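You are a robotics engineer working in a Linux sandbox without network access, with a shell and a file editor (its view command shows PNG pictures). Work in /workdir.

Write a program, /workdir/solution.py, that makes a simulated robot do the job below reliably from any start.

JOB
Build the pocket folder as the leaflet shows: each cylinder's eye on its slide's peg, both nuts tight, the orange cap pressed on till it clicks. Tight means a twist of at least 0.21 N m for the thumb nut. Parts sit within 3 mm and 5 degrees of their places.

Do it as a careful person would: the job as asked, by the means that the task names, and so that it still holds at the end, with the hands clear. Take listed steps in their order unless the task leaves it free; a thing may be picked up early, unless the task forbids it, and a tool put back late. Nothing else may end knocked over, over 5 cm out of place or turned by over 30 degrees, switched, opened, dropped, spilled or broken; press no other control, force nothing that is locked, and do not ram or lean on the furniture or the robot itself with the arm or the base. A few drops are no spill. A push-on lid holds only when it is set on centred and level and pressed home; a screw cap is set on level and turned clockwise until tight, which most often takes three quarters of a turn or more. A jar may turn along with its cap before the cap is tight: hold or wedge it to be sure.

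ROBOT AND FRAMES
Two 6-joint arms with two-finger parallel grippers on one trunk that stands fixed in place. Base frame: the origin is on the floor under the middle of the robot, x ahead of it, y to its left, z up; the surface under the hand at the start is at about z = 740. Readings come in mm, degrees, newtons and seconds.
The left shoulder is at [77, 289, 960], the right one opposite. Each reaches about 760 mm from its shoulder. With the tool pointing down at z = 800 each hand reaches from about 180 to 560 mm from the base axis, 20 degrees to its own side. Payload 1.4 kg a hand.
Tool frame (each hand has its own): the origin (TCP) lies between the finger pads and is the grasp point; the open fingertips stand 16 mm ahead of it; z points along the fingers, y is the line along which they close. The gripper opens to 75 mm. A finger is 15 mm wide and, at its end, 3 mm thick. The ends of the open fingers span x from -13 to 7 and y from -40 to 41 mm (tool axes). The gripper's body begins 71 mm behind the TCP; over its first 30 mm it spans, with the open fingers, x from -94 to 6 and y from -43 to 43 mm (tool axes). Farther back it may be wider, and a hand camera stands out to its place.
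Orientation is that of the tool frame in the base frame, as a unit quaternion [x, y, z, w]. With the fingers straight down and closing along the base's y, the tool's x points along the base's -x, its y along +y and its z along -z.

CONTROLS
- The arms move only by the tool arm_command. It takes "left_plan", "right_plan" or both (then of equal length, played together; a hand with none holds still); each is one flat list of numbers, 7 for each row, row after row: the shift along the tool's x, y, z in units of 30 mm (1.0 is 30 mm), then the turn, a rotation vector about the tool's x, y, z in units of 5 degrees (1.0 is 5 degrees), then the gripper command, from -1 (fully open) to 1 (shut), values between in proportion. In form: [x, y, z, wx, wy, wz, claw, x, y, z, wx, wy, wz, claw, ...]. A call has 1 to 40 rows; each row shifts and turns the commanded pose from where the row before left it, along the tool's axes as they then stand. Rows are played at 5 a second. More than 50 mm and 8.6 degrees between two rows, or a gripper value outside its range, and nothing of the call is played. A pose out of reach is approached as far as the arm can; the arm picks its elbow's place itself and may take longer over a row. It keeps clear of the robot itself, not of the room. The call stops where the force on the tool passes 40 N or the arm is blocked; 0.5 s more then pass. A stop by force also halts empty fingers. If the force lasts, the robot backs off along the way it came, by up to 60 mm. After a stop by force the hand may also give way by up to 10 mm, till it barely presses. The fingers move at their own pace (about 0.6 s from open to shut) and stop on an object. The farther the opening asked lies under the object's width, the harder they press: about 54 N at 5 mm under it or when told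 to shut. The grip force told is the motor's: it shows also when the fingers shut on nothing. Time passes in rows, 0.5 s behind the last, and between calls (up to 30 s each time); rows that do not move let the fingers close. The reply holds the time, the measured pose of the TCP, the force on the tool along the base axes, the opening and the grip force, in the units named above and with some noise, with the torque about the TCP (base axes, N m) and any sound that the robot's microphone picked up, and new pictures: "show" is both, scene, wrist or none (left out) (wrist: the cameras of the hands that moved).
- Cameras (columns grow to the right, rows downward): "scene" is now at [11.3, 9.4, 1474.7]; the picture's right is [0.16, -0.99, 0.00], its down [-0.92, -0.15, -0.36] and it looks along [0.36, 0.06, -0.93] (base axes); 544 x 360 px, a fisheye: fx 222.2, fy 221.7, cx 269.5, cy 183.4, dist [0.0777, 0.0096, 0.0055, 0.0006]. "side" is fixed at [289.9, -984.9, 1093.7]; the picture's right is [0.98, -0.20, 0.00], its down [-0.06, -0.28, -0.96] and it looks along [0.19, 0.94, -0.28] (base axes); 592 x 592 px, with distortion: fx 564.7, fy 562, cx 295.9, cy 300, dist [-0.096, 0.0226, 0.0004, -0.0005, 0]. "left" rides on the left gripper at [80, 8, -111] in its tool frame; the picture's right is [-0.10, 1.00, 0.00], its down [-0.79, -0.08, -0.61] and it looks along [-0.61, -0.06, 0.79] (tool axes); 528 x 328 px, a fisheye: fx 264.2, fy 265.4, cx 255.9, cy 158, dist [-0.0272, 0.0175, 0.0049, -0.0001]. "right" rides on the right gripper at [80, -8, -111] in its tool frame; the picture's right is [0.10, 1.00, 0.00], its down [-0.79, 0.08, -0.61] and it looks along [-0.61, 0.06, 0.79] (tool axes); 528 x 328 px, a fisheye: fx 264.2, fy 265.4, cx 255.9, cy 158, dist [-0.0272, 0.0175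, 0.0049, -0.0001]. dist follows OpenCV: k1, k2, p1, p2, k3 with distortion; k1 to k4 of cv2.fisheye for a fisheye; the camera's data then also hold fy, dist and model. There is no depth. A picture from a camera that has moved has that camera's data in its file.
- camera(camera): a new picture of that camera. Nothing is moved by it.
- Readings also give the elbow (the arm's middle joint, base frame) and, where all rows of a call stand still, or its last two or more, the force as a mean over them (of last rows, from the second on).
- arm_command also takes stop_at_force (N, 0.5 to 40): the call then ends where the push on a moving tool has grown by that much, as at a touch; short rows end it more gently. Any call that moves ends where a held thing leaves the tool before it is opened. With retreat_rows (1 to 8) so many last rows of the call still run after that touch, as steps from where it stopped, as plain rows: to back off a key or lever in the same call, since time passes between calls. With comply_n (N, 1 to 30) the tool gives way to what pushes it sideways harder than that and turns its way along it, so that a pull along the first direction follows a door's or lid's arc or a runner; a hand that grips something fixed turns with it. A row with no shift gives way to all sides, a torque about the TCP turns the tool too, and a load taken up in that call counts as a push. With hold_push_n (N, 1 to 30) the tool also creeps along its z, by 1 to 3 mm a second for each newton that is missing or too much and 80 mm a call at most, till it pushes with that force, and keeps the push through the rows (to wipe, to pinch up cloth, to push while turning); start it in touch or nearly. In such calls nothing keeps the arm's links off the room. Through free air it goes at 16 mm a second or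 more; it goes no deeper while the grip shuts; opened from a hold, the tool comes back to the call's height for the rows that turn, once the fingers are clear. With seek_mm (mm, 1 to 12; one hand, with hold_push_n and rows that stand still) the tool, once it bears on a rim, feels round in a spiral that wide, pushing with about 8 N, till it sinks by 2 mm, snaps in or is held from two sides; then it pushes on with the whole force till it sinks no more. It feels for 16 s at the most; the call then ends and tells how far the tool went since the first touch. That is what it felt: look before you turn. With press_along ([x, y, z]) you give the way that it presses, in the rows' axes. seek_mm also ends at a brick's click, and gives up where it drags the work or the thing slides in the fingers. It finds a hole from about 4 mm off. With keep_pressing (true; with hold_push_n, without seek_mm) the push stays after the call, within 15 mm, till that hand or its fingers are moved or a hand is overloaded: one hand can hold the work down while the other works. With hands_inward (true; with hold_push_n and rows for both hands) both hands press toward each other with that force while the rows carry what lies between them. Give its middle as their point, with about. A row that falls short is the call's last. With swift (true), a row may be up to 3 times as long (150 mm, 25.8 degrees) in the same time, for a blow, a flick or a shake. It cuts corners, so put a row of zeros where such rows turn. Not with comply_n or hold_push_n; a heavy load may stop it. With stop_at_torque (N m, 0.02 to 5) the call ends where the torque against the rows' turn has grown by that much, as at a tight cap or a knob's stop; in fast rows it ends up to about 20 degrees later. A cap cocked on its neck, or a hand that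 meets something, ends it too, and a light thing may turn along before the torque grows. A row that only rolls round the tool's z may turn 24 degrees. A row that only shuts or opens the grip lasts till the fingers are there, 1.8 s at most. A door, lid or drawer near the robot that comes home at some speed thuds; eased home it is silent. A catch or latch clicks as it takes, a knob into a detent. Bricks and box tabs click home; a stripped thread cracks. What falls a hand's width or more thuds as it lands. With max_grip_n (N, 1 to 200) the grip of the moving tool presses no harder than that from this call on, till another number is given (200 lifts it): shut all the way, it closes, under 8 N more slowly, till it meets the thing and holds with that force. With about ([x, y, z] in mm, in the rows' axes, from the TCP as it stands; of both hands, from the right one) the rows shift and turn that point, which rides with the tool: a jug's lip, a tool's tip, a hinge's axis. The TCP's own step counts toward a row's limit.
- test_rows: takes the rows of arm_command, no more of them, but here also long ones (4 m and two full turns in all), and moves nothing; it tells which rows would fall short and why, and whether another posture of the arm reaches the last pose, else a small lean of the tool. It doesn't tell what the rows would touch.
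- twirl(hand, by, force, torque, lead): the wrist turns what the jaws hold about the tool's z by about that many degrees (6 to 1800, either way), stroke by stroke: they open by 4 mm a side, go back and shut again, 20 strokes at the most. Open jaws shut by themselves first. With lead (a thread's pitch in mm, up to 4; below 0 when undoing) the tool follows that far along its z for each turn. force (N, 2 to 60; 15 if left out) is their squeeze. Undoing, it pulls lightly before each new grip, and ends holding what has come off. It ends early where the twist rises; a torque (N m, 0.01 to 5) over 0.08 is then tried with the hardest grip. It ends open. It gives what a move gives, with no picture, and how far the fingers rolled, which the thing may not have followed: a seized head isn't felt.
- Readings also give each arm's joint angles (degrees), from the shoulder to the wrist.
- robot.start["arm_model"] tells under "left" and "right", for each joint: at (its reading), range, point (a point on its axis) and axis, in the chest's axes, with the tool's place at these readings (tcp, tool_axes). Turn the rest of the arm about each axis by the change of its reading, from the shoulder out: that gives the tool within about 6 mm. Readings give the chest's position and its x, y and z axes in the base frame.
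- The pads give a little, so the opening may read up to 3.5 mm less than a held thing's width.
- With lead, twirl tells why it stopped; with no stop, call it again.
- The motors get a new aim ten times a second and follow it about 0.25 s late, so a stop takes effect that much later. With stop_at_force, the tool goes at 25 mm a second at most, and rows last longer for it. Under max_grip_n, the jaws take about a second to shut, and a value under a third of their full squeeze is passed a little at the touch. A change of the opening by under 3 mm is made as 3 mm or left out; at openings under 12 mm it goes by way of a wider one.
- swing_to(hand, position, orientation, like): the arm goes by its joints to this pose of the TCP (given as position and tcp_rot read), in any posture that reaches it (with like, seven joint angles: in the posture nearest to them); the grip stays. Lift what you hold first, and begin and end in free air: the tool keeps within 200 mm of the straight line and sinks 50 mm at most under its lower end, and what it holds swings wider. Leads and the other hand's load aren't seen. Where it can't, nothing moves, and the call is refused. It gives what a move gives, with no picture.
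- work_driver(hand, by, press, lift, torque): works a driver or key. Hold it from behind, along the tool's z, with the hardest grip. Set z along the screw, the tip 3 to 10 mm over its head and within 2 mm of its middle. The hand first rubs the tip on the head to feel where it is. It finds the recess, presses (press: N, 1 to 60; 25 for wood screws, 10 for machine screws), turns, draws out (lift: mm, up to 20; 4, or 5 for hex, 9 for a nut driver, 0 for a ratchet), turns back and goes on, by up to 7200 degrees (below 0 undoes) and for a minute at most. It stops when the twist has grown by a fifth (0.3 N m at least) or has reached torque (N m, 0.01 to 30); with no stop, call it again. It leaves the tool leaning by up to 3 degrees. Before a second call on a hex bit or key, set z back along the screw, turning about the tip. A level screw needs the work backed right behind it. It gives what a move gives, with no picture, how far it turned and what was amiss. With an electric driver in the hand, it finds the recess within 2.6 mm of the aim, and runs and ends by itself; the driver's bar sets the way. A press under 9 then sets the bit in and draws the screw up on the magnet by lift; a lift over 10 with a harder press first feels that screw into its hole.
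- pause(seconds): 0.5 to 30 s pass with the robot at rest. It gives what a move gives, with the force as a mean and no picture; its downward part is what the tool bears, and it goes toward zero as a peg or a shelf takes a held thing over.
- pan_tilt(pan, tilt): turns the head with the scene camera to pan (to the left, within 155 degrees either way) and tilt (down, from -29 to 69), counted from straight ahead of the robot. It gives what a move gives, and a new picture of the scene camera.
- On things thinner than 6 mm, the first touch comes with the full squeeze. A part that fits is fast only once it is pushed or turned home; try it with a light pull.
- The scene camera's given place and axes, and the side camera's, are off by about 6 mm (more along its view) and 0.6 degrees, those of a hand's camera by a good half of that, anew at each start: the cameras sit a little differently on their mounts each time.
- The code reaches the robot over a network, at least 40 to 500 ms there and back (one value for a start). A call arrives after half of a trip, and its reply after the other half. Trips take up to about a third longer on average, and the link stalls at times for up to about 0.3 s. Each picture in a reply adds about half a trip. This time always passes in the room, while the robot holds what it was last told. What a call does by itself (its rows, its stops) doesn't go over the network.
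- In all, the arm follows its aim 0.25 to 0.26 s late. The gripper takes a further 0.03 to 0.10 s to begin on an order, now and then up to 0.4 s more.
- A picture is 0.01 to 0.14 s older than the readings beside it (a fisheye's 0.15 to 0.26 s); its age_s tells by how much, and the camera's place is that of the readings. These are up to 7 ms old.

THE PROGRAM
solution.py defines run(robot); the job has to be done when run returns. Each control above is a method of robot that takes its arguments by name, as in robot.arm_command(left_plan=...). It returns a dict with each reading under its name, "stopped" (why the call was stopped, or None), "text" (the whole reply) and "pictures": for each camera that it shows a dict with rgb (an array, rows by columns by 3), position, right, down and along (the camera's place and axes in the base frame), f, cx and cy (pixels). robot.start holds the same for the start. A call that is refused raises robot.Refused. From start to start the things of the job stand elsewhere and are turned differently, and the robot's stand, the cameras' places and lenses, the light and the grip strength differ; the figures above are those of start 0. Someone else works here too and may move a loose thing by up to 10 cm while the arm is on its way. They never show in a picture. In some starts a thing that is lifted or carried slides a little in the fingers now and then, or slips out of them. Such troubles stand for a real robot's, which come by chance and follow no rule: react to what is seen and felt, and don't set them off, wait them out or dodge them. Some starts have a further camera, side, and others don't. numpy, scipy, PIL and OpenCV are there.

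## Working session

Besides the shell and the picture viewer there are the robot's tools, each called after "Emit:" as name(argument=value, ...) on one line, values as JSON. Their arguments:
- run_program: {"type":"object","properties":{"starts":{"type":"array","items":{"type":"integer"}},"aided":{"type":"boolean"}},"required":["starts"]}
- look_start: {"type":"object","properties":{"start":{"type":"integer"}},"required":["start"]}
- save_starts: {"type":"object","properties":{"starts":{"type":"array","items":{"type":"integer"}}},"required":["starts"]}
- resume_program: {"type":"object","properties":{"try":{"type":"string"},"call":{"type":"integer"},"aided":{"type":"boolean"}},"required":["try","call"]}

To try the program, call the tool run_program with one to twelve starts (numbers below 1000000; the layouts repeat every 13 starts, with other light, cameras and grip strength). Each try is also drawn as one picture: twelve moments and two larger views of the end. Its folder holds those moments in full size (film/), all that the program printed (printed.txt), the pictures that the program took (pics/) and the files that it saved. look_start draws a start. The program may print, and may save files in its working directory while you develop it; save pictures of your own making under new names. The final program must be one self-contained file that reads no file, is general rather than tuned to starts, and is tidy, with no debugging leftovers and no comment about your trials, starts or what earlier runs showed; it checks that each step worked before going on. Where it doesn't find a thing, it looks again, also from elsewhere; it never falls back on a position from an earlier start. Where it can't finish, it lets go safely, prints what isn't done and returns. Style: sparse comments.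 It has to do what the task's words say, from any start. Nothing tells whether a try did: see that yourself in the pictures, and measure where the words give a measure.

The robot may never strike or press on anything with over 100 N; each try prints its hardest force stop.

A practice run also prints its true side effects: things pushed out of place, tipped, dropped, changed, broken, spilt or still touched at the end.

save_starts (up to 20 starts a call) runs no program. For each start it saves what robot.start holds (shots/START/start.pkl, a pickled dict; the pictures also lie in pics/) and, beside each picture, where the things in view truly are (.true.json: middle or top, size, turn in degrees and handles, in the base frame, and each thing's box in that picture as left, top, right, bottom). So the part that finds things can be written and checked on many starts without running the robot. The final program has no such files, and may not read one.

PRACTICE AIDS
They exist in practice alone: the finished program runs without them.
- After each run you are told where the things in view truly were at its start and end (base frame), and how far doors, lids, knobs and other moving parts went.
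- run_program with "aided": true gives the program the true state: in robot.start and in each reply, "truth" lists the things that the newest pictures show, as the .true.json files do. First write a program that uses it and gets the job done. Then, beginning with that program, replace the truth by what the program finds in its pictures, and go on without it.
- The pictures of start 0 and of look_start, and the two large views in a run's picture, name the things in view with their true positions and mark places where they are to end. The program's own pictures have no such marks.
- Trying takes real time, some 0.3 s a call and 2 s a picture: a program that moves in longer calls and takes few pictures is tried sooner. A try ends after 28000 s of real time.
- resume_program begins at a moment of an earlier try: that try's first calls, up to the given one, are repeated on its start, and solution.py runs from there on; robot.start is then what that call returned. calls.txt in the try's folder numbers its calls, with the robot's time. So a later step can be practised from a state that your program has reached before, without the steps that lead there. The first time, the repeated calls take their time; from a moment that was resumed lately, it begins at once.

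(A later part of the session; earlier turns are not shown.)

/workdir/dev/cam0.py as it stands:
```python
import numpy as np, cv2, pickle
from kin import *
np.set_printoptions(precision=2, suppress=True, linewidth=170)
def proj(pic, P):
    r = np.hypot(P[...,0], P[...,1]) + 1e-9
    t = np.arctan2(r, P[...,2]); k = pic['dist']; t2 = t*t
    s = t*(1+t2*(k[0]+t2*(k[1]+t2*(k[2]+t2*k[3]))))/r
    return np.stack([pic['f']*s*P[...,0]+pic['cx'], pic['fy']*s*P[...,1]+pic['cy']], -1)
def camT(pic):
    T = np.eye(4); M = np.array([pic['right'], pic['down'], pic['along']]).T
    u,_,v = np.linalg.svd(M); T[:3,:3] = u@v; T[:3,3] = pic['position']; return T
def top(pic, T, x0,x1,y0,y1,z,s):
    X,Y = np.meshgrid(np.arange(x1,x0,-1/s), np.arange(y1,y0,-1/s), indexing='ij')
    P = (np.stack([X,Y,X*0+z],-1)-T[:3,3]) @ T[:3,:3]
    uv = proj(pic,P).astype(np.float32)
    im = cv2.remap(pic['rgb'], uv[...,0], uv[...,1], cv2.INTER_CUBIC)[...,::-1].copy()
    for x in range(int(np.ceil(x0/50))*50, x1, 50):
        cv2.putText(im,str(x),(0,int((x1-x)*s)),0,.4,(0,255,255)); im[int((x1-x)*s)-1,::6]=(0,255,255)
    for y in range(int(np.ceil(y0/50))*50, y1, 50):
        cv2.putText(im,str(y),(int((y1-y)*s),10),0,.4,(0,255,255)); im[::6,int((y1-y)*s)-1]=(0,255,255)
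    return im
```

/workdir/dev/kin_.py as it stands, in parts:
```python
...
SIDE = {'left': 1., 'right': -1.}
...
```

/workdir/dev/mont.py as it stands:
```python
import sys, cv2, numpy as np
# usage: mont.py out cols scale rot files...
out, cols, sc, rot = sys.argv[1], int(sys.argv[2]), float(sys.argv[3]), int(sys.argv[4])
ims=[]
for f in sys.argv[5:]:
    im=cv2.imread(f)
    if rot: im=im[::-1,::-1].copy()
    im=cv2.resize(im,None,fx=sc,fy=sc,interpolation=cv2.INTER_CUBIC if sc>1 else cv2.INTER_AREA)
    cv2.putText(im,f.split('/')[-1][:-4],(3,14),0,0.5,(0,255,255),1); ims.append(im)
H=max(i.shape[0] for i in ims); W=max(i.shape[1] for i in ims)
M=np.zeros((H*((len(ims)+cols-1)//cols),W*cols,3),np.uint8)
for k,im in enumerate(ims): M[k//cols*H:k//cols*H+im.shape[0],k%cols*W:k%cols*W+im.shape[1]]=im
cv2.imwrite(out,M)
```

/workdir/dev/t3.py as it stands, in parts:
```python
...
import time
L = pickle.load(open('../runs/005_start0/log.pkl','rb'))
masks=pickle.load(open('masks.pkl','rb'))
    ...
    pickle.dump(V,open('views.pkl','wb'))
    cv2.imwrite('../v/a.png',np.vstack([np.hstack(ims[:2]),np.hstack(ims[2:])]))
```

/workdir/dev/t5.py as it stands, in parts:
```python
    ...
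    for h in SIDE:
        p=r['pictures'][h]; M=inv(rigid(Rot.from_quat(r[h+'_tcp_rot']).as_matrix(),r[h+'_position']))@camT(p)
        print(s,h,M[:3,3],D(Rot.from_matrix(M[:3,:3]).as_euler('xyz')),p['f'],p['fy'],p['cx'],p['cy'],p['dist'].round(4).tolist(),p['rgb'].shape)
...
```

```bash
cd /workdir; head -16 runs/006_start0/printed.txt; ls runs/006_start0/pics/*.png | xargs -n1 basename | tr '\n' ' '; F=($(ls runs/006_start0/pics/*_right.png | tail -n +2)); python3 dev/mont.py v/a.png 3 1.2 1 ${F[@]:0:1} ${F[@]:3:1} ${F[@]:5:6} ${F[@]:16:4};  python3 dev/mont.py v/b.png 2 1.5 0 $(ls runs/006_start0/pics/*_side.png | tail -1) $(ls runs/006_start0/pics/*_scene.png | tail -1)
```

```text
1 left [380 130 860] [-0.6 -4.3  7.8] [-0.8  -0.34  0.23] None [0.6, -1.1, 2.5] [25.4 31.8 89.4 58.  89.4 25.6]
2 right [ 350 -120  900] [ 2.3 -5.1 -6.1] [-1.26  1.47 -1.21] None [4.9, -0.3, 0.2] [ 14.3  -2.9 143.4  -3.4  45.8 -35.8]
60 60.1 60.1 0.1
45 44.9 44.9 0.0
30 30.0 30.0 0.0
15 14.8 14.8 0.1
0 0.0 0.0 42.1
8 left [380 130 860] [ 0.3 -4.6  7.8] [-0.92 -0.57  0.23] None [0.4, -0.6, 2.5] [25.4 31.8 89.4 57.8 89.4 25.6]
10 left [380 130 860] [-0.8  0.   6.3] [-0.91 -0.33  1.23] None [-3.3, 2.1, 1.8] [ 30.   31.9  89.5  57.8  89.4 -18.8]
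12 left [380 130 860] [-2.2  1.5 -6.3] [0.46 1.59 1.24] None [6.2, -3.6, -0.3] [ 34.   29.4  96.7  55.4  89.5 -64.6]
14 left [380 130 860] [-1.8  1.8 -5. ] [0.25 1.31 1.37] None [5.5, -3.2, 0.0] [  34.4   23.1  105.7   52.4   89.5 -104.1]
16 left [380 130 860] [-2.7 -1.8  2.1] [-0.69 -0.4  -1.59] None [-7.1, 2.4, 0.5] [ 21.3  24.8 101.7  52.9  89.5  79.8]
18 left [300 500 950] [ -0.7  -2.  -11.1] [-0.72  1.32  0.94] None [-0.1, -0.2, -3.3] [-39.6  20.   90.6  70.9  90.3   1.2]
19 right [ 350 -400  950] [ 0.2  4.6 -0.8] [ 0.17 -0.78  1.44] None [-5.4, 2.8, -4.2] [-18.5  -1.8 113.3  47.7  89.4  -0.8]
20 right [ 450 -620  860] [4.2 2.8 7.6] [-0.3   0.08  0.99] None [1.7, 0.4, 3.0] [-38.9  26.5 125.3 -36.9  89.6  -0.5]
21 right [ 450 -620  830] [3.7 2.5 4.1] [0.15 0.57 0.98] None [0.7, -0.9, 1.6] [-39.   32.4 125.9 -42.9  89.6  -0.5]
000_left.png 000_right.png 000_scene.png 000_side.png 002_right.png 002_scene.png 003_left.png 003_right.png 004_left.png 004_right.png 005_left.png 005_right.png 006_left.png 006_right.png 008_left.png 008_right.png 010_right.png 013_right.png 015_right.png 018_right.png 021_right.png 025_right.png 025_scene.png 026_right.png 028_right.png 030_right.png 033_right.png 035_right.png 037_right.png 040_right.png 042_right.png 043_side.png 
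```

View /workdir/v/a.png

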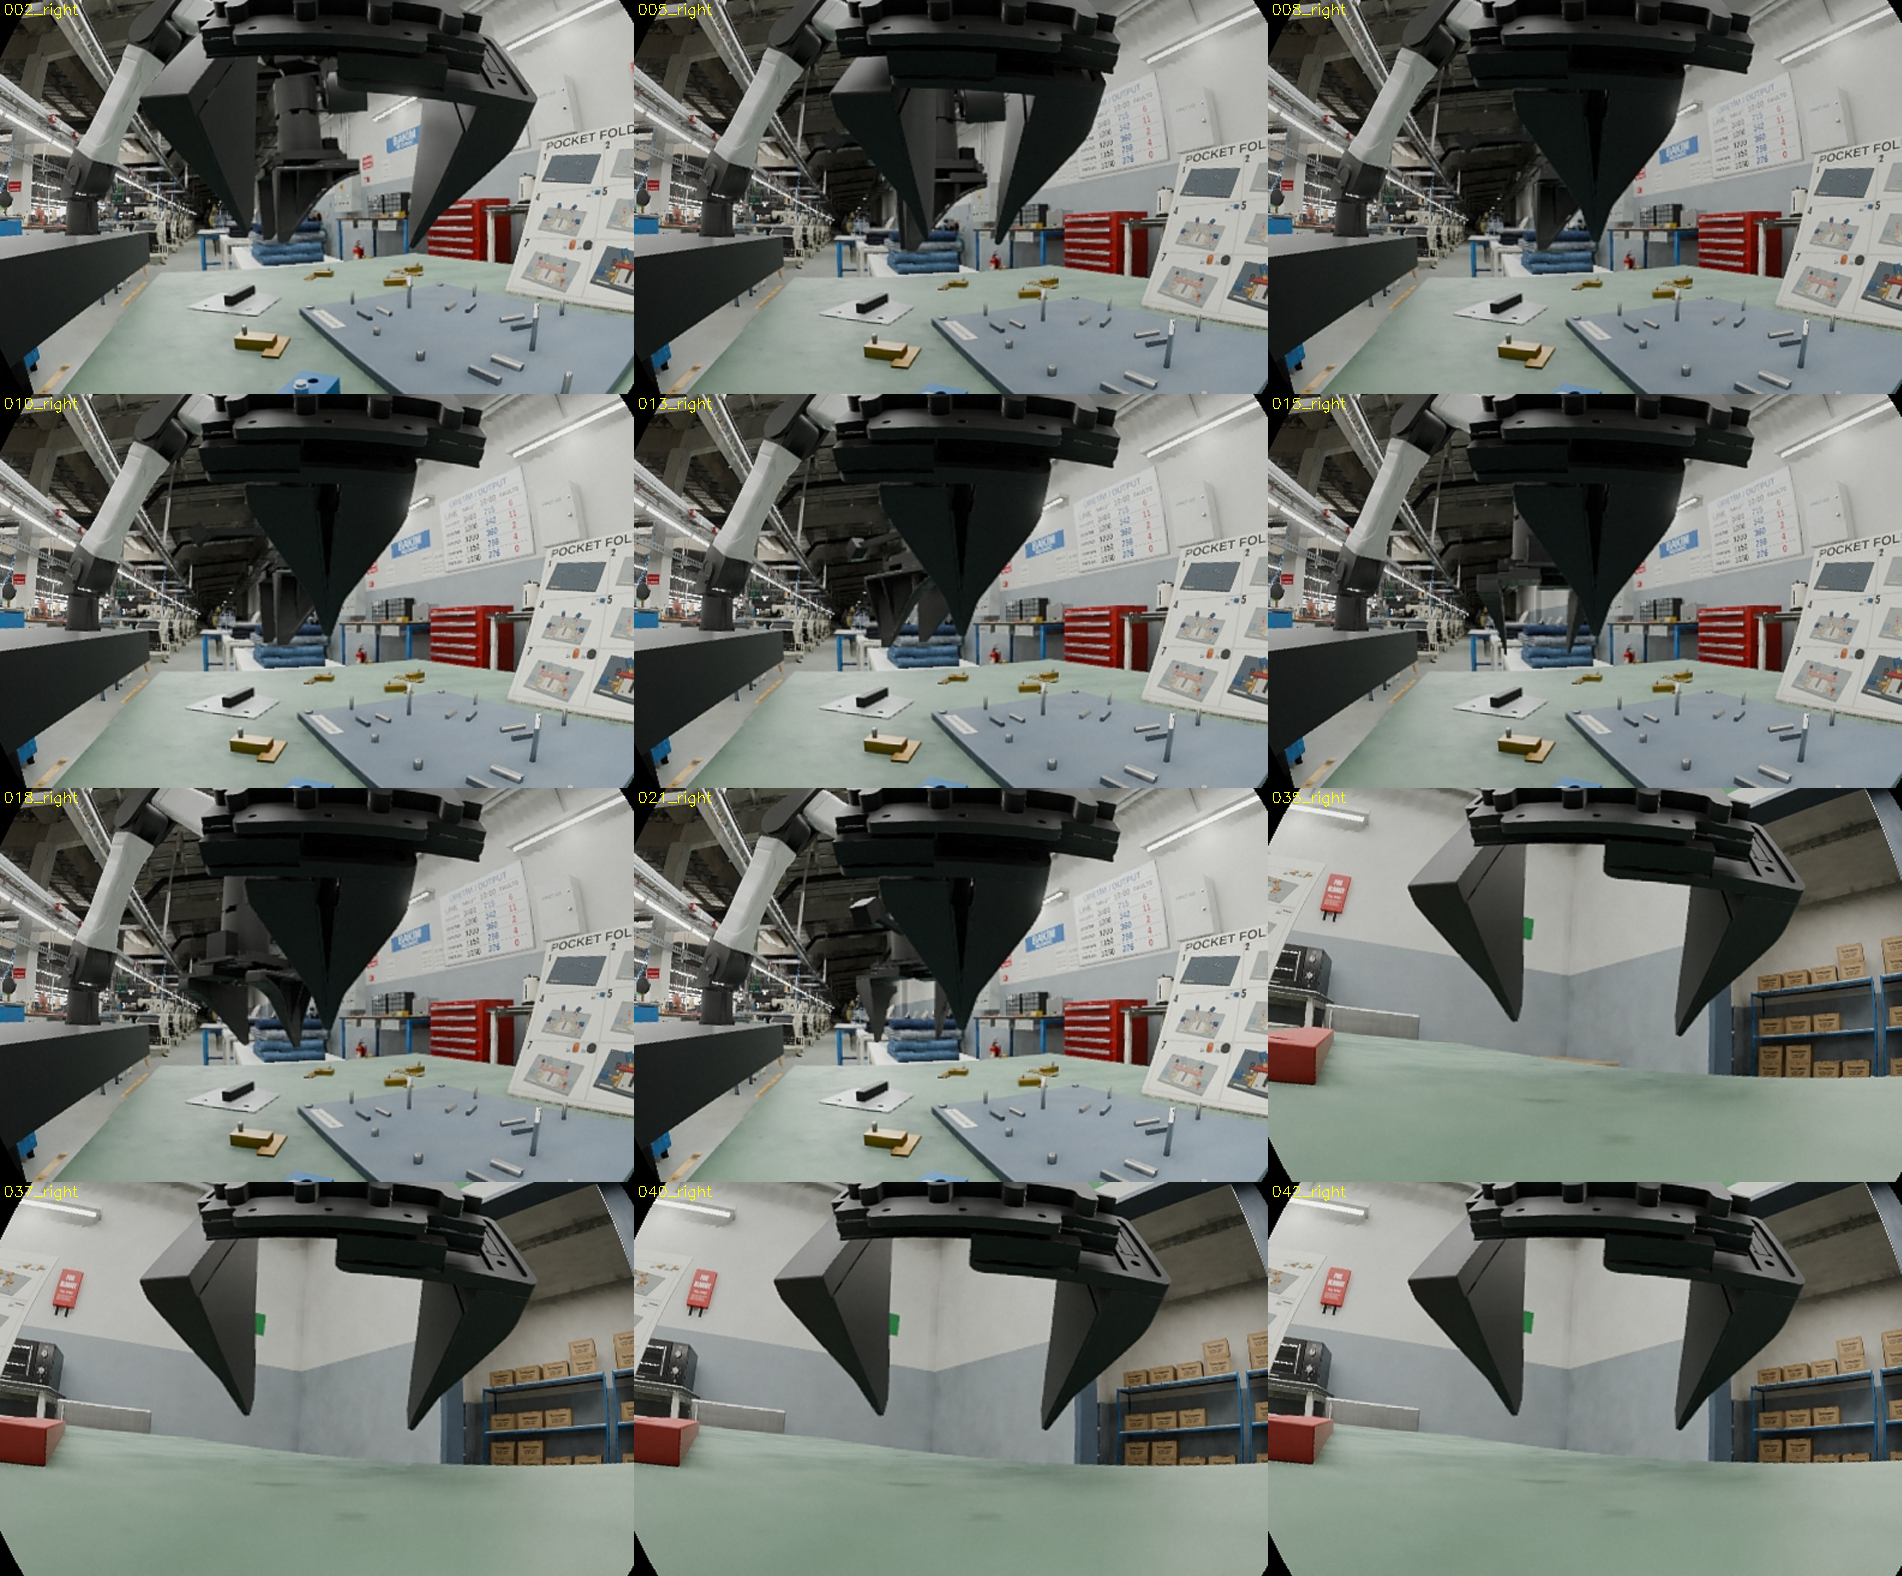

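View /workdir/v/b.png

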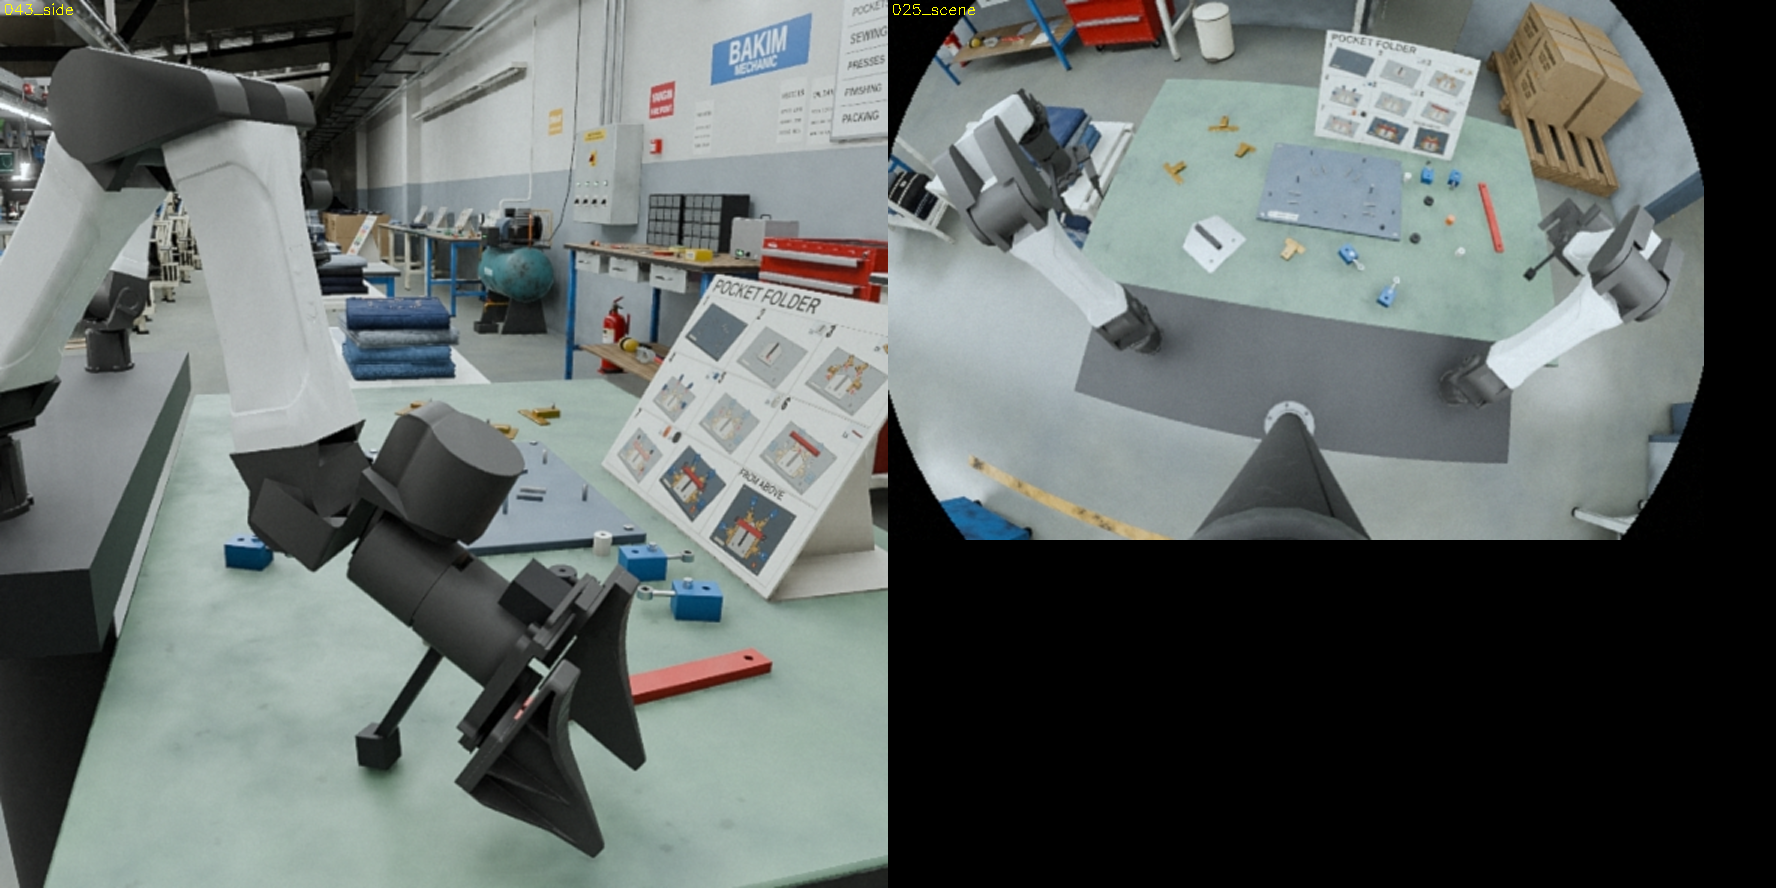

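```bash
cd /workdir/dev; cat > t6.py <<'EOF'
from vis0 import *
L=pickle.load(open('../runs/005_start0/log.pkl','rb'))
for h in SIDE:
    st=np.array([r['pictures'][h]['rgb'] for r in L[1:] if h in r.get('pictures',{})]).astype(np.float32)
    m=np.median(st,0)[...,::-1]; m=np.clip((m/255)**.6*330,0,255).astype(np.uint8)
    im=cv2.resize(m[100:,60:470],None,fx=4,fy=4,interpolation=cv2.INTER_CUBIC)
    for u in range(60,470,20):
        cv2.putText(im,str(u),((u-60)*4,12),0,.4,(0,0,255)); im[::8,(u-60)*4+2]=(0,0,255)
    for v in range(100,328,20):
        cv2.putText(im,str(v),(0,(v-100)*4),0,.4,(0,0,255)); im[(v-100)*4+2,::8]=(0,0,255)
    cv2.imwrite(f'../v/{h}.png',im)
cv2.imwrite('../v/a.png',np.vstack([cv2.imread('../v/left.png'),cv2.imread('../v/right.png')]))
L=pickle.load(open('../runs/006_start0/log.pkl','rb'))
ims=[]
for i in (5,7):
    m=L[i]['pictures']['right']['rgb'][...,::-1]; m=np.clip((m/255)**.5*400,0,255).astype(np.uint8)
    im=cv2.resize(m[100:,60:470],None,fx=4,fy=4,interpolation=cv2.INTER_CUBIC)
    for u in range(60,470,20):
        cv2.putText(im,str(u),((u-60)*4,12),0,.4,(0,0,255)); im[::8,(u-60)*4+2]=(0,0,255)
    for v in range(100,328,20):
        cv2.putText(im,str(v),(0,(v-100)*4),0,.4,(0,0,255)); im[(v-100)*4+2,::8]=(0,0,255)
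    ims.append(im)
cv2.imwrite('../v/b.png',np.vstack(ims))
EOF
python3 t6.py
```

```text
(no output)
```

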